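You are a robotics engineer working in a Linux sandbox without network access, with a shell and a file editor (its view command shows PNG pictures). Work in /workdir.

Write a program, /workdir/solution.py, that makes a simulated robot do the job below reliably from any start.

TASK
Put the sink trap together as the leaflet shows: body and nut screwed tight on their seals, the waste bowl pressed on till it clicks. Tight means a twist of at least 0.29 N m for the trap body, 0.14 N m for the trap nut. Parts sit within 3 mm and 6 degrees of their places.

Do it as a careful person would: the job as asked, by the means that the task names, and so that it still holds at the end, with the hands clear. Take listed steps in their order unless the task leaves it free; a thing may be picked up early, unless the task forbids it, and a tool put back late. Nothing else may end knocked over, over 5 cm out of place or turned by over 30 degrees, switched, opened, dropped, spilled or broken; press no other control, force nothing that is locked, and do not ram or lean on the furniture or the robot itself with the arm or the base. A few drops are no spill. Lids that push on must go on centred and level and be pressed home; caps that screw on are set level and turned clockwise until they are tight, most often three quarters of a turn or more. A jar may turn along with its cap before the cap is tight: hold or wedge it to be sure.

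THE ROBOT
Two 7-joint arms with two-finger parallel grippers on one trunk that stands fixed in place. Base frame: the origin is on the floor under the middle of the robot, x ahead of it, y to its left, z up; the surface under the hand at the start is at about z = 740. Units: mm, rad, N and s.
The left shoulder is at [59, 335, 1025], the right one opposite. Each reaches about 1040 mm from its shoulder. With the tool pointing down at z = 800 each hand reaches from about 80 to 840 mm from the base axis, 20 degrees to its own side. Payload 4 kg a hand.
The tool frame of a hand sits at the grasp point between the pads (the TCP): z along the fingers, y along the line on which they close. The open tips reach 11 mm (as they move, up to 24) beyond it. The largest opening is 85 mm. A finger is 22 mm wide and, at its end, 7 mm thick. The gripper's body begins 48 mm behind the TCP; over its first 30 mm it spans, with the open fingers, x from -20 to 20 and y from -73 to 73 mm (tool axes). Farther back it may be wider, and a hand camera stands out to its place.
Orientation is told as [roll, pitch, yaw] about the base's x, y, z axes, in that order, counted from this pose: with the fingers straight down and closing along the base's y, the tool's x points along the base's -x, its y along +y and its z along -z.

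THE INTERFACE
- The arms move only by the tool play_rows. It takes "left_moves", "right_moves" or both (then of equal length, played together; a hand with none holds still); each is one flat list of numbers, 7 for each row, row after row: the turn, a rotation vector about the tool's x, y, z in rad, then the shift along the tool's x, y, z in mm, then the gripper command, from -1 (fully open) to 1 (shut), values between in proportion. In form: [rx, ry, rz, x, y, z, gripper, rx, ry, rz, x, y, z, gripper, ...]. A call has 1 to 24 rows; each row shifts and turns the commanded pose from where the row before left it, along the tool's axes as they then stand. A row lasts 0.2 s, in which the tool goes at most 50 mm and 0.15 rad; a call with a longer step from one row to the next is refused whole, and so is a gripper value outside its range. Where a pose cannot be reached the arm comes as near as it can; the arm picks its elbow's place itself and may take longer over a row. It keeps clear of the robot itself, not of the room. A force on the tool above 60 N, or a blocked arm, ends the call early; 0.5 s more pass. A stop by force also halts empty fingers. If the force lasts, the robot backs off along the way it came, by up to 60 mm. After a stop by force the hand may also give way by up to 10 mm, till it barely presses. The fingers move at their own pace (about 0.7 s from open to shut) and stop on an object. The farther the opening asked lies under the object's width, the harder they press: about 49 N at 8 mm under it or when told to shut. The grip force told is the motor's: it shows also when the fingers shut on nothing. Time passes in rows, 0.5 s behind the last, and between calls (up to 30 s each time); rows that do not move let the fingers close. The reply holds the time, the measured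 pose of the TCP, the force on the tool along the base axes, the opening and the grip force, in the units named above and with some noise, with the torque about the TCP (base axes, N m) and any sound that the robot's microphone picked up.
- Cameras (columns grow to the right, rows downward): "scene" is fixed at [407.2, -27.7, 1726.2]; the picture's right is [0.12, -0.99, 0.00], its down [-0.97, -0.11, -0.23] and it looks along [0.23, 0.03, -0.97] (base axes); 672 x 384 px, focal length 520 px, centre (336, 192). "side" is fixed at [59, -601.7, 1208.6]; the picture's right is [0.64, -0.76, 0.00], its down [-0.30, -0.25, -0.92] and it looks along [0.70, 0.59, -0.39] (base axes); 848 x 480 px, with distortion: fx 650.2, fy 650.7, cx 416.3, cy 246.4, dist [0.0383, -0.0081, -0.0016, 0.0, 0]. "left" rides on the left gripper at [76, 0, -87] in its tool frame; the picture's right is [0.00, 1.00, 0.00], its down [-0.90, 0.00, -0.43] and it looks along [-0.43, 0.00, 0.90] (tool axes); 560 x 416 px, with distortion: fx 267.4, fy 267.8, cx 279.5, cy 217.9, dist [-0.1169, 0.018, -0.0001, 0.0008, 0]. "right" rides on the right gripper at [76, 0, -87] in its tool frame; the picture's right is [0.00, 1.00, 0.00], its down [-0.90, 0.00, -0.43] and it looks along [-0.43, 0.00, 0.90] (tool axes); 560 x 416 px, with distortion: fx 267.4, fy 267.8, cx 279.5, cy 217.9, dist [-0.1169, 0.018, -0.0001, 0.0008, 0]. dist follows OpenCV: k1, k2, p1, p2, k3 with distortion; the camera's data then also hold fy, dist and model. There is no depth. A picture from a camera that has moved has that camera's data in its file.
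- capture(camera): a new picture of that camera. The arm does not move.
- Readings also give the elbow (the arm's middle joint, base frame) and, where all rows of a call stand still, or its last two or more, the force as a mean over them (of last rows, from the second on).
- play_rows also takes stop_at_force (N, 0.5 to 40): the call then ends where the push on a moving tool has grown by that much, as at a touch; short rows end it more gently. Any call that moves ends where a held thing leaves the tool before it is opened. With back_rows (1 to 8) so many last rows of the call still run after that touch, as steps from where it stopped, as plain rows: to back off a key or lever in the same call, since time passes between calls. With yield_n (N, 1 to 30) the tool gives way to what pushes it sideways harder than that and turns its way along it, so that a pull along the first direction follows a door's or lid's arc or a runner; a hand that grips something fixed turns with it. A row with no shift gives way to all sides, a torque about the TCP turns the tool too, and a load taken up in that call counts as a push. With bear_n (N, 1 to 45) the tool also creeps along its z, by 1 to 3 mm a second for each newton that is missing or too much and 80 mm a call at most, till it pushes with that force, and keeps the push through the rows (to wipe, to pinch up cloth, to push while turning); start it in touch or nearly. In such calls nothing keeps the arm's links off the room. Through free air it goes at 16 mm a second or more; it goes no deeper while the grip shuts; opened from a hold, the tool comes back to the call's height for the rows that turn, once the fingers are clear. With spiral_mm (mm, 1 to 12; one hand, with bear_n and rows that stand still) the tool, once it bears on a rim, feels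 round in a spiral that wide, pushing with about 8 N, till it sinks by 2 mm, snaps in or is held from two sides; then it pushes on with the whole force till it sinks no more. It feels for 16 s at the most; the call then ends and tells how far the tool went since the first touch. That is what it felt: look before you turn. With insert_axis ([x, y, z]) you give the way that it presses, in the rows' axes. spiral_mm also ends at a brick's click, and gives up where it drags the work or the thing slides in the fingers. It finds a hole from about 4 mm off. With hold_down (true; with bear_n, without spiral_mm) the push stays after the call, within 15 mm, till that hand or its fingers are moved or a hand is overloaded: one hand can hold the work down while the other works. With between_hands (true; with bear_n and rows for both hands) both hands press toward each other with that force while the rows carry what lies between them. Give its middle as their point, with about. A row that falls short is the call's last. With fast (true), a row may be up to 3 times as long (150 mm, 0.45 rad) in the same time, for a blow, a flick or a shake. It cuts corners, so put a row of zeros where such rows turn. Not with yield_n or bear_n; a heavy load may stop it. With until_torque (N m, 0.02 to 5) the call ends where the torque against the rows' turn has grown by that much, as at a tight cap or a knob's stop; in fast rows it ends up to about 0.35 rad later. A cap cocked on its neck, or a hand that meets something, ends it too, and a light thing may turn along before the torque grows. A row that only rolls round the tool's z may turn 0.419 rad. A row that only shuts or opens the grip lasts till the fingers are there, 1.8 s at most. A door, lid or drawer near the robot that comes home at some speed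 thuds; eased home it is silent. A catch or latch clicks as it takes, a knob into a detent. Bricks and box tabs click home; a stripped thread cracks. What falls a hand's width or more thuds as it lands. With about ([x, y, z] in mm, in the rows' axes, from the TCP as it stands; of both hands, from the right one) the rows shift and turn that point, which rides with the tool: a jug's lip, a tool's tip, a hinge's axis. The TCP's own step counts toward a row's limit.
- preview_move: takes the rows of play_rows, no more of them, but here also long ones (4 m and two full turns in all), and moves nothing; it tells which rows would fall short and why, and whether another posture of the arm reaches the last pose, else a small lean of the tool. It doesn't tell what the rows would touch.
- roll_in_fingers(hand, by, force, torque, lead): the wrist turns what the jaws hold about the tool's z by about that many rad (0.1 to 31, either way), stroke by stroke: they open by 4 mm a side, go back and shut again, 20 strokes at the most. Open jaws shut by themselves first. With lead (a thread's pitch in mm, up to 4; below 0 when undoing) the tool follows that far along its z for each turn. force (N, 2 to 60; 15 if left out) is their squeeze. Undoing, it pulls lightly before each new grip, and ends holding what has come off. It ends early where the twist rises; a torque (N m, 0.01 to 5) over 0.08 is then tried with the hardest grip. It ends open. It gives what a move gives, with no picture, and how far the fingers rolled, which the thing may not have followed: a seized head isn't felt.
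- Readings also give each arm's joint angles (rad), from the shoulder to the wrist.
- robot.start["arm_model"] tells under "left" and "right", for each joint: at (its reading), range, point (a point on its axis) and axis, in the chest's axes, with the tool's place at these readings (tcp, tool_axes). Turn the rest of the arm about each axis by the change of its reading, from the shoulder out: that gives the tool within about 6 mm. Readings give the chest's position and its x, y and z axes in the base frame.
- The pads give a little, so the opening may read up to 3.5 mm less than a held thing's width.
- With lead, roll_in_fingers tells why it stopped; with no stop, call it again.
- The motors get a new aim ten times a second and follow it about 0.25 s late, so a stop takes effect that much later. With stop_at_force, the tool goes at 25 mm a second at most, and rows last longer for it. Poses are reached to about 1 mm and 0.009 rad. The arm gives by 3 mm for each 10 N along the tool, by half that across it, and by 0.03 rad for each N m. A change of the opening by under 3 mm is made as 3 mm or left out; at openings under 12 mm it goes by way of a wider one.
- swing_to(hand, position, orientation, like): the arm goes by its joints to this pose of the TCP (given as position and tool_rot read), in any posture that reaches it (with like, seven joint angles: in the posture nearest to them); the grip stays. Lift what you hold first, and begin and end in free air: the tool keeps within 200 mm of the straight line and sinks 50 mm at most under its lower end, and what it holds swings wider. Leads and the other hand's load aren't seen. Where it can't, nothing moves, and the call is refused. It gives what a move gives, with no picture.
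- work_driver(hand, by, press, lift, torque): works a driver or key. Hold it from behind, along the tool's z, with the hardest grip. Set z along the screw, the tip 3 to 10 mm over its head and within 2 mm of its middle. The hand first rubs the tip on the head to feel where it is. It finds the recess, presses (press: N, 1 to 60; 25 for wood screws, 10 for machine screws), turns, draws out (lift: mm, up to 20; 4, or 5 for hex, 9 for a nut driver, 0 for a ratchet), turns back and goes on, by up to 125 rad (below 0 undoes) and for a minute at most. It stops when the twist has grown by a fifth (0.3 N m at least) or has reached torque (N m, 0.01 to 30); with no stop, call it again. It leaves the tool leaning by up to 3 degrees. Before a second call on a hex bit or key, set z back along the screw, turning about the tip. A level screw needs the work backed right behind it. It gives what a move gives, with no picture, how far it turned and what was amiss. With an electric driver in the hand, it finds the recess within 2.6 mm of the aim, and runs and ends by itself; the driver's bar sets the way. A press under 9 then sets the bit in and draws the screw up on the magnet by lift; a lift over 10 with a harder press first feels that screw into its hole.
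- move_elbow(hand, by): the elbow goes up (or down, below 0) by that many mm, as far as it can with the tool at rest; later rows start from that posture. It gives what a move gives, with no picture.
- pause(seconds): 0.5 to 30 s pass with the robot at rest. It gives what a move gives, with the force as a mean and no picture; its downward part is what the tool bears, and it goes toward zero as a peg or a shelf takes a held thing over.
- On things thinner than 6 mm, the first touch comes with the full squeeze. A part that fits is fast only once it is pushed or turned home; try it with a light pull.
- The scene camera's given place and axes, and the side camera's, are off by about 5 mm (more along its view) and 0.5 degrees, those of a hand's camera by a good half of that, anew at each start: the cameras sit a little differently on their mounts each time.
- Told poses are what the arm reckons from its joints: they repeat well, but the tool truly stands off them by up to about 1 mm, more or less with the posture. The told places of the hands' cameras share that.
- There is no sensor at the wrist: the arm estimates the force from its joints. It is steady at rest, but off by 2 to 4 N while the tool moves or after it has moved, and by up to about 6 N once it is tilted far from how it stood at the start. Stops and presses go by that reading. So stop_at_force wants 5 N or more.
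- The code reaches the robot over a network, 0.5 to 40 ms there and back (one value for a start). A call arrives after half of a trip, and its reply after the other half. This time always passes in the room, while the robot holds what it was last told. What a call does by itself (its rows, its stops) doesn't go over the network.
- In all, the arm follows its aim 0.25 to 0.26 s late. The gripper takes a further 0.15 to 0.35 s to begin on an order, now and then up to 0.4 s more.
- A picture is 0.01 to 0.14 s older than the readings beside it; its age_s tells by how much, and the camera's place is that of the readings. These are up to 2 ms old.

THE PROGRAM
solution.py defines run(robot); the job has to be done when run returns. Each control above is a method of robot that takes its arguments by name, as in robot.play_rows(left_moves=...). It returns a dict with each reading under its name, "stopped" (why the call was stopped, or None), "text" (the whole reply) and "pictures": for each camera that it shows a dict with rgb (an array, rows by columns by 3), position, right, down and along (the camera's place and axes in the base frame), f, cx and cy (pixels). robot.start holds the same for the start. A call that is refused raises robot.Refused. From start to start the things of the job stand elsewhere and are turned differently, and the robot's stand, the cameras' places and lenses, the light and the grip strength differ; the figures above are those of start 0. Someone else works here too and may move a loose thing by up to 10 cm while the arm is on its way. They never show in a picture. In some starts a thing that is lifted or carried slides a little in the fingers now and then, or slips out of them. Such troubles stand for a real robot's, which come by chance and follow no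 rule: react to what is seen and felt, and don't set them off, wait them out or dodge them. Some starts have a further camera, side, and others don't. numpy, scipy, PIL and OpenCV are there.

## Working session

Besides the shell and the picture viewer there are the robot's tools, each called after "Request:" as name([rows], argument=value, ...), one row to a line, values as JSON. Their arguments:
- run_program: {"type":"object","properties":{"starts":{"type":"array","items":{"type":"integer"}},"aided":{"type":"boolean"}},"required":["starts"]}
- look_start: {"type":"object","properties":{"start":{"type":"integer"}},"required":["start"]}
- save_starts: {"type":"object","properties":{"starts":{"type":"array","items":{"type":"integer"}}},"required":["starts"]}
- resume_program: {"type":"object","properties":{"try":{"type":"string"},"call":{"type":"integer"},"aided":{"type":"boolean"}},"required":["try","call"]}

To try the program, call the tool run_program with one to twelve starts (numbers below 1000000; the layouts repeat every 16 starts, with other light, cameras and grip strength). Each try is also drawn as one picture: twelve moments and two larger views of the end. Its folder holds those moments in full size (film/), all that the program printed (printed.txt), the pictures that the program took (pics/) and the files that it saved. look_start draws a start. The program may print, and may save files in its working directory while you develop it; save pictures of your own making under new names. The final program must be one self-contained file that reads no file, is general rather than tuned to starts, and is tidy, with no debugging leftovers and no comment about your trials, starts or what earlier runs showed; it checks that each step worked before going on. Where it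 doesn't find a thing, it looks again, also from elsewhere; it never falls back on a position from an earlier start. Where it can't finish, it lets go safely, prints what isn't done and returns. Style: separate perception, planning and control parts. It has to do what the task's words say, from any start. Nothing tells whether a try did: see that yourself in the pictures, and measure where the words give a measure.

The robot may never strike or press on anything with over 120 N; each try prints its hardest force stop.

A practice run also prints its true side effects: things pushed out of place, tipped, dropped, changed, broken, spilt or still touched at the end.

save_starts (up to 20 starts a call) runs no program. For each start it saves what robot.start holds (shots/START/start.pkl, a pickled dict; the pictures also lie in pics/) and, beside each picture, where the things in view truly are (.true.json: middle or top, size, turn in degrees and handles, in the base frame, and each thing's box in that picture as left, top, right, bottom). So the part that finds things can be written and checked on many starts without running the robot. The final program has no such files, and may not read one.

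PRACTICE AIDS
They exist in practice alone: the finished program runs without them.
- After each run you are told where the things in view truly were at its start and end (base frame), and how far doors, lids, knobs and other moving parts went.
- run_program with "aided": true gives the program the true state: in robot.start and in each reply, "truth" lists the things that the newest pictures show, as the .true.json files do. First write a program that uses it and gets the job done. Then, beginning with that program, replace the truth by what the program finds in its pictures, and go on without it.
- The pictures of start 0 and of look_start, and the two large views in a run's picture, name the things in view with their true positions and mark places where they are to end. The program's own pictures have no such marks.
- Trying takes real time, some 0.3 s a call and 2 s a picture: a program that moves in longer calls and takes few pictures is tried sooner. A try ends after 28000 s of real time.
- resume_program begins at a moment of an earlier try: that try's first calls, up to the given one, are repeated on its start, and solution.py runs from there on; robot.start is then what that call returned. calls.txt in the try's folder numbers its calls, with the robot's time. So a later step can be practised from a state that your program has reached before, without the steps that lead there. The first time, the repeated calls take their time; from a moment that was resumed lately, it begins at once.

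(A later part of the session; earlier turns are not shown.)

```bash
cd /workdir; cat src/40_control*; cat dev/hook.py dev/build.py dev/x_drop.py
```

```text
# ======================================================================================
# Control
# ======================================================================================

OPEN = 85.0
SHUT = 0.0
MAX_ROWS = 24
ROW_TURN = 0.14
GIVE = 0.3
WRIST = 340.0
WRIST_RANGE = (300.0, 742.0)


class Trouble(Exception):
    """A step went otherwise than planned; it has to be taken up again from what is then seen."""


class Lost(Trouble):
    """The part that a hand was holding is no longer in its fingers."""


class Misfit(Trouble):
    """A part sits wrongly on the trap, so that it has to be taken off and set on anew."""


class Displaced(Trouble):
    """The trap does not stand where it stood."""


class Rig:
    """The robot's interface, with its latest readings and the sounds that it has heard."""

    def __init__(self, robot):
        self.robot, self.readings, self.sounds = robot, robot.start, []
        self.left, self.right = Arm(self, "left"), Arm(self, "right")
        self.arms = (self.left, self.right)

    def call(self, control, **arguments):
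        try:
            reply = getattr(self.robot, control)(**arguments)
        except self.robot.Refused as refusal:
            raise Trouble(f"{control} was refused: {refusal}") from None
        if "left_position" in reply:
            self.readings = reply
        self.sounds += re.findall(r"heard: (.*)", reply.get("text", ""))
        return reply

    def heard_click(self):
        return any("snap" in sound or "click" in sound for sound in self.sounds)

    def other(self, arm):
        return self.right if arm is self.left else self.left


class Arm:
    """One arm, its gripper and its camera."""

    def __init__(self, rig, side):
        self.rig, self.side = rig, side
        self.sign = 1.0 if side == "left" else -1.0
        self.shoulder = np.array([59.0, 335.0 * self.sign, 1025.0])
        self.aim = self.pose
        self.opening = min(self.gap, OPEN) if self.reading("grip_force") < 5 else SHUT
        self.mounting = None
        self.load = self.grasp = None

    def reading(self, name):
        return np.array(self.rig.readings[f"{self.side}_{name}"], float)

    @property
    def pose(self):
        R = Rotation.from_euler("xyz", self.reading("tool_rot")).as_matrix()
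        return Pose(self.reading("position"), R @ FINGERS_DOWN)

    @property
    def gap(self):
        return float(self.reading("finger_gap"))

    @property
    def gripper(self):
        return Gripper(self.pose, min(self.gap, OPEN))

    @property
    def fingertips(self):
        """The height of the fingertips."""
        return self.pose.advanced(fingertip_reach(min(self.gap, OPEN))).p[2]

    @property
    def held(self):
        return self.load.carried_by(self.pose)

    @property
    def points_down(self):
        return self.pose.axis[2] < -0.6

    def yaw_of(self, pose):
        """A downward pose's yaw, counted within the range that this wrist can roll through."""
        middle = 2.35 * self.sign
        return middle + wrap(heading_of(pose.R[:, 1]) - np.pi / 2 - middle)

    def reaches(self, pose):
        return WRIST_RANGE[0] < np.linalg.norm(pose.advanced(-WRIST).p - self.shoulder) < WRIST_RANGE[1]

    def within_reach(self, pose):
        """A pose, drawn level toward the shoulder as far as it lies out of reach."""
        wrist = pose.advanced(-WRIST).p - self.shoulder
        excess = np.linalg.norm(wrist[:2]) - np.sqrt(WRIST_RANGE[1] ** 2 - wrist[2] ** 2)
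        return pose.shifted(-max(excess, 0.0) * level(heading_of(wrist)))

    def can_pass(self, *goals):
        """Whether the arm, from its present posture, would get through these poses."""
        poses = [self.aim]
        for goal in goals:
            poses += [self.between(poses[-1], goal, 0.5), goal]
        steps = [a.inverse() @ b for a, b in zip(poses, poses[1:])]
        return "fall short" not in self.rig.call("preview_move", **self._rows(steps))["text"]

    def look(self, slack=0.1):
        picture = self.rig.call("capture", camera=self.side)["pictures"][self.side]
        hands = [arm.gripper for arm in self.rig.arms]
        if self.mounting is None:
            return View(picture, hands)
        return View(picture, hands, slack).remounted(self.mounting)

    def _rows(self, steps):
        command = 1 - 2 * self.opening / OPEN
        return {f"{self.side}_moves": [float(v) for step in steps for v in (*rotvec_of(step.R), *step.p, command)]}

    def play(self, steps, **options):
        """Play steps, each a pose in the frame of the one before. Returns why it stopped, if it did."""
        reply = self.rig.call("play_rows", **self._rows(steps), **options)
        for step in steps:
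            self.aim = self.aim @ step
        self._trim_aim(fully=bool(reply["stopped"]) or "bear_n" in options)
        if "left the tool" in (reply["stopped"] or "") and self.load:
            raise Lost(f"the {self.load.part.name} slipped out of the fingers")
        if "out of reach" in reply["text"]:
            self.aim = self.pose
            raise Trouble(f"the {self.side} hand does not reach where it should")
        return reply["stopped"]

    def _trim_aim(self, fully):
        """Draw the reckoned aim toward the measured pose, which takes out steady errors."""
        error = self.pose.inverse() @ self.aim
        kept = 0.0 if fully else 0.6 if np.linalg.norm(error.p) < 2 else 0.1
        self.aim = self.pose @ Pose(kept * error.p, turn(kept * rotvec_of(error.R)))

    def turning(self, start, goal):
        """The turn from one pose to another: a yaw within the wrist's range, and the rest in tool axes."""
        downward = max(start.axis[2], goal.axis[2]) < -0.6
        yaw = self.yaw_of(goal) - self.yaw_of(start) if downward else 0.0
        return yaw, rotvec_of(start.R.T @ turn(-yaw * UP) @ goal.R)

    def between(self, start, goal, share):
        """The pose at a share of the straight way from one pose to another."""
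        yaw, rest = self.turning(start, goal)
        return Pose(start.p + share * (goal.p - start.p), turn(share * yaw * UP) @ start.R @ turn(share * rest))

    def line(self, start, goal, speed, eased=True):
        """Steps along a straight line, at up to speed mm a row."""
        yaw, rest = self.turning(start, goal)
        length = np.linalg.norm(goal.p - start.p)
        count = max(length / speed, (abs(yaw) + np.linalg.norm(rest)) / ROW_TURN)
        count = max(1, int(np.ceil(max(np.pi / 2 * count, np.sqrt(length / speed) * 3) if eased else count)))
        shares = np.linspace(0, 1, count + 1)
        if eased:
            shares = (1 - np.cos(np.pi * shares)) / 2
        poses = [self.between(start, goal, share) for share in shares]
        return [a.inverse() @ b for a, b in zip(poses, poses[1:])]

    def move(self, *goals, speed=45.0):
        """Go through free air by way of these poses, as far as they are in reach."""
        goals = [self.within_reach(goal) for goal in goals]
        steps = [step for a, b in zip((self.aim, *goals), goals) for step in self.line(a, b, speed)]
        for batch in np.array_split(np.arange(len(steps)), np.ceil(len(steps) / MAX_ROWS)):
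            stopped = self.play([steps[i] for i in batch])
            if stopped:
                raise Trouble(f"the {self.side} arm was stopped: {stopped}")

    def settle(self, goal, tolerance=0.4, speed=20.0):
        """Go to a pose and correct what is left across the tool's axis."""
        for attempt in range(7):
            self.move(goal.advanced(-0.9 * (attempt % 2)), speed=speed)
            if np.linalg.norm(goal.to_local(self.pose.p)[:2]) < tolerance:
                break

    def feel(self, goal, force=7.0, speed=5.0):
        """Go slowly toward a pose. Returns whether something was touched on the way."""
        speed = max(speed, np.linalg.norm(goal.p - self.aim.p) / (MAX_ROWS - 0.1))
        return bool(self.play(self.line(self.aim, goal, speed, eased=False), stop_at_force=force))

    def bear(self, force, rows=8, roll=0.0, **options):
        """Push along the tool with this force, rolling clockwise meanwhile."""
        self.play([Pose(R=turn(roll / rows * UP))] * rows, bear_n=force, **options)

    def back_off(self, distance):
        """Draw straight back along the tool, which also ends a push."""
        goal = self.within_reach(self.aim.advanced(-distance))
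        for _ in range(5):
            push = -self.reading("wrist_force") @ self.pose.axis
            self.play(self.line(self.aim, goal.advanced(-GIVE * push if push > 8 else 0.0), speed=20.0))
            self.aim = self.pose
            if goal.to_local(self.aim.p)[2] < 2.5:
                return
        raise Trouble(f"the {self.side} hand does not come free")

    def roll(self, angle, per_row=0.35, **options):
        """Roll clockwise about the tool's axis."""
        count = max(1, int(np.ceil(abs(angle) / per_row)))
        return self.play([Pose(R=turn(angle / count * UP))] * count, **options)

    def roll_to(self, yaw, per_row=0.35):
        if abs(self.yaw_of(self.aim) - yaw) > 0.02:
            self.roll(self.yaw_of(self.aim) - yaw, per_row)

    def spin_to(self, yaw):
        """Roll by the last joint alone, so that the rest of the arm keeps its posture."""
        posture = self.reading("joint angles")
        posture[6] -= self.sign * (yaw - self.yaw_of(self.pose))
        self.swing(pointing_down(self.aim.p, yaw), posture)

    def grip(self, opening):
        """Drive the jaws to an opening and return the opening reached."""
        self.opening = float(np.clip(opening, SHUT, OPEN))
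        self.play([Pose()])
        return self.gap

    def open_to(self, opening):
        if abs(self.gap - opening) > 2.5:
            self.grip(opening)

    def screw(self, by, lead, torque):
        """Turn what lies between the jaws, stroke by stroke. Returns whether the twist rose."""
        reply = self.rig.call("roll_in_fingers", hand=self.side, by=by, force=20, lead=lead, torque=torque)
        self.aim, self.opening = self.pose, min(self.gap, OPEN)
        return bool(reply["stopped"])

    def twist(self):
        """The torque on the hand about the upright, at rest."""
        return float(self.reading("wrist_torque")[2])

    def swing(self, goal, posture):
        """Go by the joints to a pose, in the posture nearest to the given one."""
        orientation = Rotation.from_matrix(goal.R @ FINGERS_DOWN).as_euler("xyz")
        self.rig.call("swing_to", hand=self.side, position=goal.p.tolist(), orientation=orientation.tolist(),
                      like=list(posture))
        self.aim = self.pose
        if np.linalg.norm(self.aim.p - goal.p) > 15:
            raise Trouble(f"the {self.side} arm did not get to its place")



# ------------------------------------------------------------------ development only
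import pickle, time, traceback
np.set_printoptions(suppress=True, linewidth=220, precision=1)
class DEV:
    truth = {}; n = 0; job = None; rig = None; fresh = set(); start_at = None; state = None; stop_after = STOP_AFTER; pics = 0; depth = 0
def log(*a): open('log.txt', 'a').write(' '.join(map(str, a)) + '\n')
_print = print
def print(*a, **k): _print(*a, **k); log(_t() if DEV.rig else '', '>>>', *a)
def _t(): return f"[{DEV.n:3d} {DEV.rig.readings['t']:6.1f}]"
_call = Rig.call
def call(self, control, **kw):
    DEV.rig = self; DEV.n += 1
    reply = _call(self, control, **kw)
    for t in reply.get('truth') or []: DEV.truth[t['name']] = t
    extra = ' | '.join(l for l in reply.get('text', '').split('\n') if l and not l.startswith(('t:', 'left_', 'right_', 'chest', 'stopped', 'left joints', 'right joints', 'truth', 'picture')))
    if control == 'preview_move':
        if 'fall short' in reply['text']: log(_t(), '   preview', reply['text'][:150].replace('\n', ' '))
    elif control != 'capture':
        h = kw.get('hand') or ('left' if 'left_moves' in kw else 'right')
        opts = {k: v for k, v in kw.items() if not k.endswith('moves') and k not in ('hand', 'position', 'orientation', 'like')}
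        line = f"{_t()} {control[:4]} {h[0]} n{len(kw.get(h + '_moves', [])) // 7} {opts or ''} {reply[h + '_position']} {reply[h + '_tool_rot']} F{reply[h + '_wrist_force']} T{reply[h + '_wrist_torque'][2]} g{reply[h + '_finger_gap']} {(reply['stopped'] or '')[:110]} {extra[:160]}"
        open('moves.txt', 'a').write(line + ' j' + str(reply[h + '_joint angles']) + '\n')
        if 'heard' in extra or (reply['stopped'] and 'as much as was asked' not in reply['stopped']): log('   !', line)
    return reply
Rig.call = call
_look = Arm.look
def look(self, slack=0.1):
    v = _look(self, slack); DEV.pics += 1; v.tag = f'{DEV.n:03d}{self.side[0]}'
    pickle.dump(dict(rgb=cv2.imencode('.png', np.clip(v.raw, 0, 255).astype(np.uint8))[1], camera=(v.camera.p, v.camera.R), hands=[(g.pose.p, g.pose.R, g.gap) for g in v.hands], slack=v.slack, focal=v.focal, centre=v.centre, dist=v.distortion, truth=dict(DEV.truth)), open(f'v{v.tag}.pkl', 'wb'))
    return v
Arm.look = look
_vinit = View.__init__
def vinit(self, picture, *a, **k): _vinit(self, picture, *a, **k); self.raw = picture['rgb']
View.__init__ = vinit
def _err(pl):
    name = pl.part.name if pl.part.name != 'trap' else 'trap cup'
    t = DEV.truth.get(name)
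    if not t: return ''
    c = np.array(t['centre'], float); mid = pl.middle if pl.part.name != 'trap' else pl.pose.p + [0, 0, 27]
    if name == 'trap body': mid = pl.pose.to_world([13.5, 0, 37])
    return f"err{mid - c} tt{t['tilt']}"
def _show(s): return f"{s.placed.part.name.split()[-1]} {s.score:.2f} {s.placed.pose.p} tilt{np.degrees(s.placed.pose.tilt):.1f}" + (f" sp{np.degrees(heading_of(s.placed.pose.R[:, 0])):.0f}" if s.placed.part.has_spout else '') + ' ' + _err(s.placed)
def _pl(p): return (p.part.name if p.part.name != 'trap' else [q.name for q in DEV.job.bench.fitted], p.pose.p, p.pose.R)
def _enc(x):
    if isinstance(x, Placed): return ('Placed', *_pl(x))
    if isinstance(x, Pose): return ('Pose', x.p, x.R)
    if isinstance(x, Part): return ('Part', x.name)
    if isinstance(x, (list, tuple)): return [_enc(q) for q in x]
    return x
def _wrap(name):
    f = globals()[name]
    def g(views, *a, **k):
        t0 = time.time(); DEV.depth += 1
        try: r = f(views, *a, **k)
        finally: DEV.depth -= 1
        if DEV.depth: return r
        S = [r] if isinstance(r, Sighting) else list(r)
        if name == 'search': S = S[:2]
        tags = [getattr(v, 'tag', '?') for v in views]
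        log(f"{_t()}   {name[-9:]} {','.join(tags)} {time.time() - t0:.1f}s: " + ' || '.join(_show(s) for s in S))
        pickle.dump((name, tags, [(_pl(s.placed), s.score) for s in S]), open('fits.pkl', 'ab'))
        pickle.dump((name, tags, _enc(a), {q: _enc(w) for q, w in k.items()}), open('args.pkl', 'ab'))
        return r
    globals()[name] = g
for _n in WRAPPED: _wrap(_n)
_cal = calibrate
def calibrate(views, cup):
    r = _cal(views, cup); log(_t(), '  calibrate', r[0][:3].round(2).tolist(), np.degrees(r[0][3:]).round(2).tolist(), round(r[1], 2)); return r
_jinit = Job.__init__
def jinit(self, robot):
    _jinit(self, robot); DEV.job = self; DEV.rig = self.rig
    for t in robot.start.get('truth') or []: DEV.truth[t['name']] = t
    if STATES:
        _, DEV.start_at, DEV.state = min(STATES, key=lambda s: abs(s[0] - robot.start['t']))
        if DEV.stop_after == 'same': DEV.stop_after = DEV.start_at
        st = pickle.loads(DEV.state); by = {p.name: p for p in PARTS}
        self.bench.loose = {by[n]: Placed(by[n], Pose(*q)) for n, q in st['loose'].items()}; self.bench.fitted = tuple(by[n] for n in st['fitted']); self.bench.base = Pose(*st['base'])
        for a, m in zip(self.rig.arms, st['mount']): a.mounting = m
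        self.vice = {None: None, 'left': self.left, 'right': self.right}[st['vice']]; DEV.n = st['n']
        self.bench.mislaid = {by[n]: q for n, q in st.get('mislaid', {}).items()}
        for k, v in st.get('extra', {}).items(): setattr(self, k, v)
Job.__init__ = jinit
_steps = Job.steps
def steps(self):
    out = []
    for s in _steps(self):
        def f(s=s):
            b = self.bench
            if not (DEV.state and not DEV.fresh): self.rig.call('pause', seconds=0.5)
            DEV.fresh.add(1)
            pickle.dump(dict(loose={p.name: (q.pose.p, q.pose.R) for p, q in b.loose.items()}, mislaid={p.name: q for p, q in b.mislaid.items()}, fitted=[p.name for p in b.fitted], base=(b.base.p, b.base.R), mount=[a.mounting for a in self.rig.arms], vice=self.vice and self.vice.side, n=DEV.n), open(f'state_{s.__name__}_{DEV.n}.pkl', 'wb'))
            log(f'{_t()} ===== {s.__name__}')
            try: s()
            except Trouble as t: log(_t(), 'TROUBLE', t); raise
            if s.__name__ == DEV.stop_after: raise SystemExit
        f.__name__ = s.__name__; f.__doc__ = s.__doc__; out.append(f)
    names = [f.__name__ for f in out]
    return out[names.index(DEV.start_at):] if DEV.start_at else out
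Job.steps = steps
_run = run
def run(robot):
    t0 = time.time()
    try: _run(robot)
    except SystemExit: pass
    except Exception: print(''.join(traceback.format_exc().splitlines(True)[-7:]))
    log('real', round(time.time() - t0), 'cpu', round(time.process_time()), 'pics', DEV.pics)
    for n in [p.name for p in PARTS]:
        t = DEV.truth.get(n)
        if t: log('  T', n, t['centre'], t['foot_top_z'], 'tilt', t['tilt'])
"""build.py [final] | [dev [state files] [stop=step|same|next] [extra.py]]"""
import sys, glob, os, re
src = ''.join(open(f).read() for f in sorted(glob.glob('/workdir/src/[0-9]*.py')))
args = sys.argv[1:]
if args and args[0] == 'dev':
    stop = next((a[5:] for a in args if a.startswith('stop=')), None); states = []
    for a in args:
        if a.endswith('.pkl'):
            step, n = re.match(r'state_(.*)_(\d+)\.pkl', os.path.basename(a)).groups()
            t = next(float(l[1:].split(']')[0].split()[1]) for l in open(os.path.dirname(a) + '/log.txt') if '=====' in l and int(l[1:].split()[0]) == int(n))
            states.append((t, step, open(a, 'rb').read()))
    wrapped = [n for n in re.findall(r'^def (find_\w+|search)\(views', src, re.M)]
    src += f"\nSTOP_AFTER = {stop!r}; STATES = {states!r}; WRAPPED = {wrapped!r}\n" + open('/workdir/dev/hook.py').read()
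    for a in args:
        if a.endswith('.py'): src += open(a).read()
open('/workdir/solution.py', 'w').write(src)
compile(src, 'solution.py', 'exec')

# dev only: let carried parts go at random moments, to exercise the recovery
class INJ:
    rng = None; done = {}; P = 0.6
_move0 = Arm.move
def _move(self, *goals, speed=45.0):
    if INJ.rng is None: INJ.rng = np.random.default_rng(int(abs(self.rig.robot.start['left_position'][0]) * 1000 + time.time()) % 10 ** 9)
    if self.load and speed == 35.0:
        name = self.load.part.name; n = INJ.done.get(name, 0); INJ.done[name] = n + 1
        if INJ.rng.random() < (INJ.P if n == 0 else 0.1):
            goals = [self.within_reach(goal) for goal in goals]
            steps = [step for a, b in zip((self.aim, *goals), goals) for step in self.line(a, b, speed)]
            k = int(len(steps) * INJ.rng.random() ** 0.6); first = steps[:max(k - 2, 0)]; rest = (steps[max(k - 2, 0):] + [Pose()] * 3)[:3]
            while len(first) > 15: self.play(first[:15]); first = first[15:]
            shut = self._rows(first)[f'{self.side}_moves']; self.opening = min(self.gap + 6, OPEN)
            rows = shut + self._rows(rest)[f'{self.side}_moves']
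            self.rig.call('play_rows', **{f'{self.side}_moves': rows}); self.aim = self.pose
            self.grip(SHUT); log(_t(), 'INJECT drop', name, f'{k}/{len(steps)}', self.held.middle, 'bottom', round(self.held.bottom), 'gap', self.gap)
            if self.grasp.holds(self.gap): return _move0(self, *goals[-1:], speed=speed)
            raise Lost(f"the {name} was let go")
    return _move0(self, *goals, speed=speed)
Arm.move = _move
```

```bash
cd /workdir; cat src/30_vision* src/35_find*
```

```text
# ======================================================================================
# Perception: fitting the models to pictures
# ======================================================================================

WOOD = np.array([0.66, 0.52, 0.355])

Edges = namedtuple("Edges", "local normals weights")


def ramp(value, zero, one):
    return np.clip((value - zero) / (one - zero), 0, 1)


class View:
    """A picture, its camera (whose place may be off by about slack), and the hands in it."""

    def __init__(self, picture, hands=(), slack=2.0):
        self.camera = Pose(picture["position"], np.column_stack([picture[k] for k in ("right", "down", "along")]))
        self.focal = np.array([picture["f"], picture.get("fy", picture["f"])], float)
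        self.centre = np.array([picture["cx"], picture["cy"]], float)
        self.distortion = picture.get("dist", [0.0] * 5)
        self.hands, self.slack = list(hands), slack
        self.rgb = cv2.GaussianBlur(np.asarray(picture["rgb"], np.float32), (0, 0), 0.7)
        self.fields = {}

    def remounted(self, error):
        """The same view with the camera shifted and turned in its own axes."""
        view = copy.copy(self)
        view.camera = self.camera @ Pose(error[:3], turn(error[3:]))
        return view

    def project(self, points):
        local = self.camera.to_local(points)
        depth = np.maximum(local[..., 2], 1e-3)
        x, y = np.clip(local[..., 0] / depth, -2, 2), np.clip(local[..., 1] / depth, -2, 2)
        k1, k2, p1, p2, k3 = self.distortion
        r2 = x * x + y * y
        radial = 1 + r2 * (k1 + r2 * (k2 + r2 * k3))
        bent = np.stack([x * radial + 2 * p1 * x * y + p2 * (r2 + 2 * x * x),
                         y * radial + p1 * (r2 + 2 * y * y) + 2 * p2 * x * y], axis=-1)
        return self.centre + self.focal * bent

    def shows(self, points, others=()):
        """Which points lie in the picture and are hidden by neither a hand nor the other things."""
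        uv = self.project(points)
        seen = np.all((uv > 4) & (uv < np.array(self.rgb.shape[1::-1]) - 5), axis=1)
        for thing in [*self.hands, *others]:
            if seen.any():
                seen[seen] = ~thing.hides(points[seen], self.camera.p)
        return seen

    def edges(self, placed, others=()):
        """The visible edge points of a placed part, with their outward normals in the picture."""
        contour = placed.part.contour(placed.pose.to_local(self.camera.p))
        contour = select(contour, self.shows(placed.pose.to_world(contour.points), [placed, *others]))
        uv, along, out = (self.project(placed.pose.to_world(contour.points + step))
                          for step in (0, contour.tangents, contour.outward))
        along, out = along - uv, out - uv
        normals = unit(along[:, ::-1] * [1, -1])
        normals *= np.where(np.sum(normals * out, axis=1) < 0, -1, 1)[:, None]
        lengths = np.linalg.norm(along, axis=1)
        return Edges(contour.points, normals, contour.weights * lengths / lengths.max(initial=1e-9))

    def channels(self, tone):
        """The picture in which parts of this tone have their clearest edges."""
        if tone not in ("red", "blue"):
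            return self.rgb
        if tone not in self.fields:
            r, g, b = cv2.split(self.rgb)
            excess = r - 2 * g + b if tone == "red" else b - r
            self.fields[tone] = np.maximum(excess, 0)[..., None]
        return self.fields[tone]

    def likeness(self, tone):
        """How well each pixel matches a tone, with the table's wood as the reference for the light."""
        if "balanced" not in self.fields:
            pixels = self.rgb[::4, ::4].reshape(-1, 3)
            r, g, b = pixels.T
            wood = (r > 1.08 * g) & (r < 1.8 * g) & (g > 1.12 * b)
            light = np.median(pixels[wood], axis=0) / WOOD if wood.mean() > 0.05 else 2 * pixels.mean(axis=0)
            self.fields["balanced"] = self.rgb / light.astype(np.float32)
        if ("likeness", tone) not in self.fields:
            r, g, b = cv2.split(self.fields["balanced"] + 0.02)
            red, blue, bright = np.log(r / g), np.log(b / g), (r + g + b) / 3
            neutral = ramp(blue - red, -0.5, -0.35) * ramp(blue - red, 0.6, 0.4)
            self.fields["likeness", tone] = {
                "red": ramp(red + 0.5 * blue, 0.25, 0.5),
                "blue": ramp(blue - red, 0.3, 0.6),
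                "black": ramp(bright, 0.3, 0.2),
                "white": neutral * ramp(bright, 0.33, 0.55),
                "grey": neutral * ramp(bright, 0.12, 0.25) * ramp(bright, 1.0, 0.7),
                "steel": neutral * ramp(bright, 0.12, 0.25),
                "any": ramp(blue - red, -0.55, -0.4)}[tone].astype(np.float32)
        return self.fields["likeness", tone]

    def contrast_floor(self):
        """The slope per pixel that counts as a half-certain edge, by the local brightness."""
        if "floor" not in self.fields:
            self.fields["floor"] = 1.5 + 0.03 * cv2.blur(self.rgb.mean(axis=2), (5, 5))
        return self.fields["floor"]

    def orientation_field(self, tone, blur):
        """Edge certainty times the doubled edge direction, smoothed by this many pixels."""
        key = (tone if tone in ("red", "blue") else None, blur)
        if key not in self.fields:
            image = self.channels(tone)
            gx, gy = (cv2.Sobel(image, cv2.CV_32F, *d, scale=0.125).reshape(image.shape) for d in ((1, 0), (0, 1)))
            field = np.dstack([np.mean(gx * gx - gy * gy, axis=2), np.mean(2 * gx * gy, axis=2)])
            power = np.linalg.norm(field, axis=2) + (1.5 * self.contrast_floor()) ** 2
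            self.fields[key] = cv2.GaussianBlur(field / power[..., None], (0, 0), blur)
        return self.fields[key]

    def find_edges(self, tone, uv, normals, reach):
        """For each point, the offset along its normal to the best edge, and that edge's certainty."""
        steps = np.arange(-reach - 1.0, reach + 1.01, 0.5)
        tangents = normals[:, ::-1] * [1, -1]
        line = uv[:, None] + steps[:, None] * normals[:, None]
        profile = sum(sample(self.channels(tone), line + side * tangents[:, None]) for side in (-1, 0, 1)) / 3
        slope = profile[:, :-2] - profile[:, 2:]
        if tone in ("red", "blue"):
            slope = np.maximum(slope, 0)
        strength = np.sqrt(np.mean(slope ** 2, axis=2))
        left, mid, right = strength[:, :-2], strength[:, 1:-1], strength[:, 2:]
        offsets = steps[2:-2] + 0.25 * np.clip((right - left) / np.maximum(2 * mid - left - right, 1e-6), -1, 1)
        certainty = mid ** 2 / (mid ** 2 + sample(self.contrast_floor(), uv[:, None])[..., 0] ** 2)
        certainty *= (mid >= left) & (mid > right)
        best = np.argmax(certainty * mid ** 0.3 * np.exp(-0.5 * (offsets / reach) ** 2), axis=1)
        rows = np.arange(len(uv))
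        return offsets[rows, best], certainty[rows, best]


def sample(image, uv):
    """Bilinear samples of an image at a two-dimensional array of pixel places."""
    values = cv2.remap(image, np.ascontiguousarray(uv, np.float32), None, cv2.INTER_LINEAR)
    return values.reshape(*uv.shape[:2], -1)


def refine(scene, sigma, reaches):
    """Adjust parameters until the models' edges lie on the pictures' edges.

    scene(x) lists (view, placed part, other things) for the parameters x, which are held to zero
    with the spreads in sigma. Each round looks for edges within the next of the reaches, in pixels.
    """
    sigma = np.array(sigma, float)
    x = np.zeros(len(sigma))
    for reach in reaches:
        items = scene(x)
        edges = [view.edges(placed, others) for view, placed, others in items]

        def across(items):
            return np.concatenate([np.sum(view.project(placed.pose.to_world(e.local)) * e.normals, axis=1)
                                   for (view, placed, _), e in zip(items, edges)])

        hits = [view.find_edges(placed.part.tone, view.project(placed.pose.to_world(e.local)), e.normals, reach)
                for (view, placed, _), e in zip(items, edges) if len(e.local)]
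        if not hits:
            break
        offsets, certainty = map(np.concatenate, zip(*hits))
        trust = certainty * np.concatenate([e.weights for e in edges])
        here = across(items)
        jacobian = np.column_stack([(across(scene(x + step)) - here) / step.sum() for step in np.diag(sigma * 1e-3)])
        step = np.zeros(len(x))
        for _ in range(6):
            weights = trust / (1 + ((offsets - jacobian @ step) / (0.3 * reach)) ** 2) ** 2
            information = jacobian.T @ (weights[:, None] * jacobian) + np.diag(sigma ** -2.0)
            step = np.linalg.solve(information, jacobian.T @ (weights * offsets) - x / sigma ** 2)
        x += step
    return x


def support(views, placed, others=(), behind=None):
    """The share of a part's visible edges that the pictures confirm, or of those behind another thing."""
    confirmed = total = 0.0
    for view in views:
        edges = view.edges(placed, others)
        if behind is not None:
            edges = select(edges, behind.hides(placed.pose.to_world(edges.local), view.camera.p))
        if len(edges.local):
            uv = view.project(placed.pose.to_world(edges.local))
            offsets, certainty = view.find_edges(placed.part.tone, uv, edges.normals, 2)
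            confirmed += np.sum(edges.weights * certainty * np.exp(-(offsets / 1.2) ** 2))
            total += np.sum(edges.weights)
    return confirmed / (total + 6.0)


def tone_match(views, placed, others=()):
    """How well the visible surface of a placed part matches the part's tone."""
    skin, values = placed.skin, [0.0]
    for view in views:
        points = skin[view.shows(skin, [placed, *others])]
        if len(points):
            values.extend(sample(view.likeness(placed.part.tone), view.project(points)[None]).ravel())
    return float(np.mean(values))


def scan(views, placed, shifts, others=(), blur=1.2, stride=1):
    """How well the pictures' edges run along the part's, for each of many shifts of the part."""
    score, total = np.zeros(len(shifts)), 10.0 / stride
    for view in views:
        edges = select(view.edges(placed, others), slice(None, None, stride))
        if len(edges.local):
            uv = view.project(placed.pose.to_world(edges.local) + shifts[:, None])
            nx, ny = edges.normals.T
            wanted = np.column_stack([nx * nx - ny * ny, 2 * nx * ny]) * edges.weights[:, None]
            score += np.einsum("spk,pk->s", sample(view.orientation_field(placed.part.tone, blur), uv), wanted)
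            total += edges.weights.sum()
    return score / total


def grid(*spans, step):
    """Shifts on a grid, each span being a vector that reaches from the middle to one end."""
    shifts = np.zeros((1, 3))
    for span in np.array(spans, float):
        count = int(round(np.linalg.norm(span) / step))
        line = np.outer(np.arange(-count, count + 1) / max(count, 1), span)
        shifts = (shifts[:, None] + line).reshape(-1, 3)
    return shifts


# ======================================================================================
# Perception: finding and measuring parts
# ======================================================================================

Sighting = namedtuple("Sighting", "placed score")
NO_SHIFT = np.zeros((1, 3))


def spun(placed, angle):
    return Placed(placed.part, placed.pose.turned(angle * placed.pose.axis))


def nudged(placed, x, frame):
    """The part shifted by x[:3] and tipped by x[3:5] in a frame, and spun by x[5] about its axis."""
    pose = spun(placed, x[5]).pose.turned(frame.R @ [x[3], x[4], 0.0], frame.p)
    return Placed(placed.part, pose.shifted(frame.R @ x[:3]))


def spin_freedom(part):
    return 0.2 if part.has_spout else 1e-4


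def rate(views, placed, others):
    """A sighting of a placed part, scored by its edges and its tone."""
    edges = support(views, placed, others)
    return Sighting(placed, edges * ramp(tone_match(views, placed, others), 0.15, 0.55))


def fit(views, things, sigma, others=(), reaches=(4, 3, 2, 2)):
    """Sightings of the parts that things(x) places, with x and the cameras' places fitted."""
    count = len(sigma)

    def cameras(x):
        return [view.remounted([*shift, 0, 0, 0]) for view, shift in zip(views, x[count:].reshape(-1, 3))]

    def with_others(x):
        placed = things(x[:count])
        return [(one, [*others, *(rest for rest in placed if rest is not one)]) for one in placed]

    sigma = [*sigma, *np.repeat([view.slack for view in views], 3)]
    x = refine(lambda x: [(view, *thing) for view in cameras(x) for thing in with_others(x)], sigma, reaches)
    return [rate(cameras(x), *thing) for thing in with_others(x)]


def best_of(views, guesses, shifts, others=(), penalty=0.0):
    """The best fitting of several guesses at each of many shifts; later guesses pay a penalty each."""
    best, best_score = None, -np.inf
    for rank, guess in enumerate(guesses):
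        scores = scan(views, guess, shifts, others) - penalty * rank
        if scores.max() > best_score:
            best, best_score = guess.shifted(shifts[np.argmax(scores)]), scores.max()
    return best


def with_spout_found(views, placed, others=()):
    if not placed.part.has_spout:
        return placed
    spout = Placed(Part("spout", "any", *spout_pieces(placed.part)), placed.pose)
    angles = np.linspace(-np.pi, np.pi, 60, endpoint=False)
    scores = [scan(views, spun(spout, angle), NO_SHIFT, others)[0] for angle in angles]
    return spun(placed, angles[np.argmax(scores)])


def spout_pieces(part):
    """The piece that carries the spout and the spout, which is all that shows how the part is turned."""
    index = next(i for i, (_, pose) in enumerate(part.pieces) if pose.tilt > 1)
    return part.pieces[0][0], part.pieces[max(index - 1, 1):index + 1]


def measure(views, guess, others=(), lift=3.0):
    """Fit a resting part: free on its support and within about lift of its height."""
    frame = Pose(guess.pose.p)
    sigma = [4, 4, lift, 1e-4, 1e-4, spin_freedom(guess.part)]
    return fit(views, lambda x: [nudged(guess, x, frame)], sigma, others)[0]


def find_near(views, guess, others=(), reach=15.0, lift=3.0, turned=True):
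    """A sighting of a resting part within reach of a guess; unless turned, it points about as guessed."""
    rough = best_of(views, [guess], grid([reach, 0, 0], [0, reach, 0], step=1.5), others)
    return measure(views, with_spout_found(views, rough, others) if turned else rough, others, lift)


def find_leaning(views, guess, others=()):
    """A sighting of a part near a guess that may be off in its tilt, or be end for end."""
    shifts = grid([6, 0, 0], [0, 6, 0], [0, 0, 6], step=2.0) + 2 * UP
    starts = [guess] if guess.part in SEALS else [guess, guess.turned(np.pi * guess.pose.R[:, 0])]
    sightings = []
    for start in starts:
        tipped = [start.turned(start.pose.R @ level(k * np.pi / 4) * tilt) for tilt in (0.12, 0.3) for k in range(8)]
        rough = with_spout_found(views, best_of(views, [start, *tipped], shifts, others, penalty=0.001), others)
        frame, sigma = Pose(rough.middle, rough.pose.R), [3, 3, 3, 0.08, 0.08, spin_freedom(guess.part)]
        sightings += fit(views, lambda x: [nudged(rough, x, frame)], sigma, others)
    return max(sightings, key=lambda sighting: sighting.score)


def overlaps(part, middles, others):
    """Which of these middles would put the part inside one of the other placed parts."""
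    inside = np.zeros(len(middles), bool)
    for other in others:
        inside |= np.linalg.norm((middles - other.middle)[:, :2], axis=1) < 0.8 * other.part.radius + 0.5 * part.radius
    return inside


def peaks_in_cell(views, models, shifts, others):
    """For each placed model, its best score over the shifts and the model so shifted."""
    part, peaks = models[0].part, []
    shifts = shifts[~overlaps(part, models[0].middle + shifts, others)]
    for model in models if len(shifts) else ():
        probes = model.skin[::max(1, len(part.skin) // 30)] + shifts[:, None]
        tones = np.mean([sample(view.likeness(part.tone), view.project(probes)).mean(axis=(1, 2)) for view in views], 0)
        likely = tones > 0.3
        if likely.any():
            blur = 1.5 if len(models) < 3 else 2.2
            scores = scan(views, model, shifts[likely], blur=blur, stride=2) * ramp(tones[likely], 0.1, 0.6)
            peaks.append((scores.max(), model.shifted(shifts[likely][np.argmax(scores)]), views))
    return peaks


def search(views, models, bounds, others=(), keep=6, cell=20.0):
    """Sightings, best first, of a part that rests like one of the models within bounds (x0, x1, y0, y1)."""
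    shifts, peaks = grid([cell, 0, 0], [0, cell, 0], step=2.0), []
    for x in np.arange(bounds[0] + cell, bounds[1] + cell, 2 * cell):
        for y in np.arange(bounds[2] + cell, bounds[3] + cell, 2 * cell):
            here = [model.shifted([x, y, 0]) for model in models]
            probes = here[0].skin[::max(1, len(here[0].part.skin) // 30)]
            seeing = [view for view in views if view.shows(probes, others).mean() > 0.6]
            seeing = sorted(seeing, key=lambda view: np.linalg.norm(view.camera.p - here[0].middle))[:2]
            peaks += peaks_in_cell(seeing, here, shifts, others) if seeing else []
    chosen, sightings = [], []
    for _, placed, seeing in sorted(peaks, key=lambda peak: -peak[0]):
        if len(chosen) < keep and not any(alike(placed, earlier) for earlier in chosen):
            chosen.append(placed)
            sightings.append(sharpen(seeing, placed, others))
    return sorted(sightings, key=lambda sighting: -sighting.score)


def alike(a, b):
    return np.linalg.norm(a.middle - b.middle) < 14 and abs(a.pose.axis @ b.pose.axis) > 0.85


def sharpen(views, rough, others):
    """A sighting from a rough find; it counts for less the more of it other things hide."""
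    if rough.pose.tilt < 0.1:
        sighting = measure(views, with_spout_found(views, rough, others), others)
    else:
        sighting = find_leaning(views, rough, others)
    free = np.mean([view.shows(sighting.placed.skin, others).mean() for view in views])
    return Sighting(sighting.placed, sighting.score * ramp(free, 0.1, 0.7))


def rough_in_hand(views, held, tool, others=()):
    """Where a held part roughly is, given that it may have slid or swung between the pads."""
    pads = tool.advanced(10.0)
    guesses = [nudged(held, [0, 0, 0, 0, swing, 0], pads) for swing in (0, 0.08, -0.08, 0.18, -0.18, 0.3, -0.3)]
    shifts = grid(6 * tool.R[:, 0], 8 * tool.axis, step=1.0) + 5 * tool.axis
    return best_of(views, guesses, shifts, others, penalty=0.008)


def in_hand_freedom(part):
    """How far a part may be off in the tool's axes; the pads keep only tall walls from rolling."""
    return [2.0, 0.6, 2.0, 0.04 if part in (*SEALS, STRAINER) else 0.008, 0.04, spin_freedom(part)]


def find_trap_and_load(views, trap, held, tool):
    """Sightings of the trap and of the part held over it, from one fit so that they agree."""
    trap, pads = best_of(views, [trap], grid([8, 0, 0], [0, 8, 0], step=1.0), [held]), tool.advanced(10.0)
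    sigma = [3, 3, 0.4, 1e-4, 1e-4, spin_freedom(trap.part)] + in_hand_freedom(held.part)

    def fitted_from(start):
        return fit(views, lambda x: [nudged(trap, x[:6], Pose(trap.pose.p)), nudged(start, x[6:], pads)], sigma)

    stayed, slid = fitted_from(held), fitted_from(rough_in_hand(views, held, tool, [trap]))
    return slid if slid[1].score > stayed[1].score + 0.03 else stayed


def find_trap_and_rider(views, trap, part, askew=False):
    """Sightings of the trap and of a part that sits on it: on its axis, or else askew.

    The part counts as absent if the trap's edges that it ought to hide show better than its own.
    """
    trap = best_of(views, [trap], grid([8, 0, 0], [0, 8, 0], step=1.0))
    seated = Placed(part, trap.pose.raised(SEAT[part]))
    guesses, shifts = [seated], np.outer(np.arange(-1.0, trap.part.height - SEAT[part] + 6), UP)
    if askew or part in SEALS:
        guesses += [seated.turned(tilt * level(k * np.pi / 4)) for tilt in (0.1, 0.2, 0.34) for k in range(8)]
    if askew:
        shifts = (shifts[::2, None] + grid([8, 0, 0], [0, 8, 0], step=2.0)).reshape(-1, 3)
    rider = best_of(views, guesses, shifts, [trap], penalty=0.001)
    rider = with_spout_found(views, rider, [trap])
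    play, lean = (1.5, 0.08) if askew or part in SEALS else (0.5, 0.02)
    sigma = [3, 3, 0.4, 1e-4, 1e-4, spin_freedom(trap.part), play, play, 3, lean, lean, spin_freedom(part)]

    def things(x):
        return [nudged(trap, x[:6], Pose(trap.pose.p)), nudged(rider, x[6:] + [*x[:3], 0, 0, 0], Pose(rider.middle))]

    trap_seen, rider_seen = fit(views, things, sigma)
    absent = support(views, trap_seen.placed, behind=rider_seen.placed) > rider_seen.score
    return trap_seen, Sighting(rider_seen.placed, 0.0) if absent else rider_seen


def calibrate(views, cup):
    """How a hand's camera sits on its mount, from its views of the standing cup from several sides.

    The shift is first solved from where each view alone puts the cup, then all is fitted together.
    """
    shifts = grid([14, 0, 0], [0, 14, 0], [0, 0, 12], step=1.2)
    apparent = np.ravel([measure([view], best_of([view], [cup], shifts)).placed.pose.p - cup.pose.p for view in views])
    effects = np.vstack([np.hstack([-view.camera.R, np.eye(3)[:, :2]]) for view in views])
    rough = np.linalg.lstsq(effects, apparent, rcond=None)[0]
    start = np.concatenate([rough[:3], np.zeros(3), rough[3:], apparent - effects @ rough])

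    def scene(change):
        x = start + change
        return [(view.remounted(x[:6]), cup.shifted([x[6], x[7], 0] + shift), ())
                for view, shift in zip(views, x[8:].reshape(-1, 3))]

    change = refine(scene, [2.5] * 3 + [0.005] * 3 + [3.0] * 2 + [0.3] * 3 * len(views), (5, 4, 3, 2, 2))
    return (start + change)[:6], min(support([view], placed) for view, placed, _ in scene(change))
```

```bash
cd /workdir; cat dev/x_ring.py; ls runs | tail -16; cat dev/ed.py; cat dev/c3.py; cat dev/case.py; grep -l "x_ring\|ring" runs/*/printed.txt | head
```

```text
def _truth(part):
    t = DEV.truth[part.name]; return t['centre'], t['tilt']
def ring_test(self):
    arm, bench = self.left, self.bench
    part = PIPE_SEAL if PIPE in bench.fitted else CUP_SEAL
    self.take_sides(arm)
    self.pick(arm, part)
    for k in range(4):
        spot = np.array([385., 160, 740])
        goal = tool_for(arm.load, spot + [0, 0, 7], pointing_down(spot)); self.travel(arm, goal.raised(22)); arm.feel(goal, speed=2.0)
        self.let_go(arm, 30); bench.loose[part] = standing(bench.loose[part])
        self.set_on_trap(arm, part, 0)
        above = self.sight_rider(arm, part, askew=True)
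        print('RES', above, _truth(part), _truth(CUP), bench.loose[part].middle - bench.base.p)
        if k == 3 or (part is CUP_SEAL and above < 8): break
        arm.grip(GRIPS[part].opening + 6)
        self.take(arm, part, 0.0, 30)
    self.seat_seal(arm, part, *((34.3, 24.0) if part is PIPE_SEAL else (51.0, 12.0)))
    raise SystemExit
setattr(Job, START_AT, ring_test); ring_test.__name__ = START_AT
044_start32
044_start33
044_start34
044_start35
044_start36
044_start37
044_start38
044_start39
044_start42
044_start43
044_start44
044_start47
045_start32
046_start35
047_start36
048_start34
def sub(f, a, b, n=1):
    f = '/workdir/src/' + [x for x in __import__('os').listdir('/workdir/src') if x.startswith(str(f))][0] if isinstance(f, int) else f
    s = open(f).read(); assert s.count(a) >= 1, (f, a); assert n == 0 or s.count(a) == n, (s.count(a), a); open(f, 'w').write(s.replace(a, b))
exec(open('/workdir/dev/case.py').read())
for run, n, side in (('044_start34', 237, 'left'), ('044_start35', 514, 'right'), ('044_start36', 504, 'right'), ('044_start37', 150, 'left')):
    b = load_state(run); pl = fit_at(run, n); arm = FakeArm(side); t0 = time.time()
    if pl.pose.tilt < 0.08: pl = stood_up(pl)
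    C = square_grasps(arm, pl) + slanting_grasps(arm, pl); t1 = time.time()
    G = plan_grasps(arm, C, b.things(pl.part)); print(run, pl.part.name, len(C), len(G), round(t1 - t0, 1), round(time.time() - t1, 1))
    for g in G[:4]: print('   ', g.square, 'lean', round(np.pi - g.pose.tilt, 2), 'yaw', round(arm.yaw_of(g.pose), 2), 'slide', g.slide, 'lifted', round(g.lifted, 1), 'room', round(g.room(b.things(pl.part)), 1), np.round(setting_down(g.load(g.pose)), 2), g.pose.p)
    if pl.part is PIPE_SEAL:
        g = G[0]; tip = fingertip_reach(7)
        print('   corners', pl.pose.to_local(g.pose.to_world([[-11, 0, tip], [11, 0, tip]])), 'y', g.pose.R[:, 1])
exec(open('/workdir/dev/vt.py').read())
class FakeArm(Arm):
    def __init__(self, side):
        self.side = side; self.sign = 1.0 if side == 'left' else -1.0; self.shoulder = np.array([59.0, 335.0 * self.sign, 1025.0])
def load_state(run, n=None):
    fs = sorted(glob.glob(f'/workdir/runs/{run}/state_*.pkl'), key=lambda f: int(f[:-4].split('_')[-1]))
    fs = [f for f in fs if n is None or int(f[:-4].split('_')[-1]) <= n]
    st = pickle.load(open(fs[-1], 'rb')); b = Bench(); b.base = Pose(*st['base'])
    b.loose = {BY[k]: Placed(BY[k], Pose(*q)) for k, q in st['loose'].items()}; b.fitted = tuple(BY[k] for k in st['fitted']); return b
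def fit_at(run, n):
    return max((s for f in loadfits('/workdir/runs/' + run) if int(f[1][-1][:-1]) == n and 'leaning' in f[0] for s in f[2]), key=lambda s: s.score).placed
```

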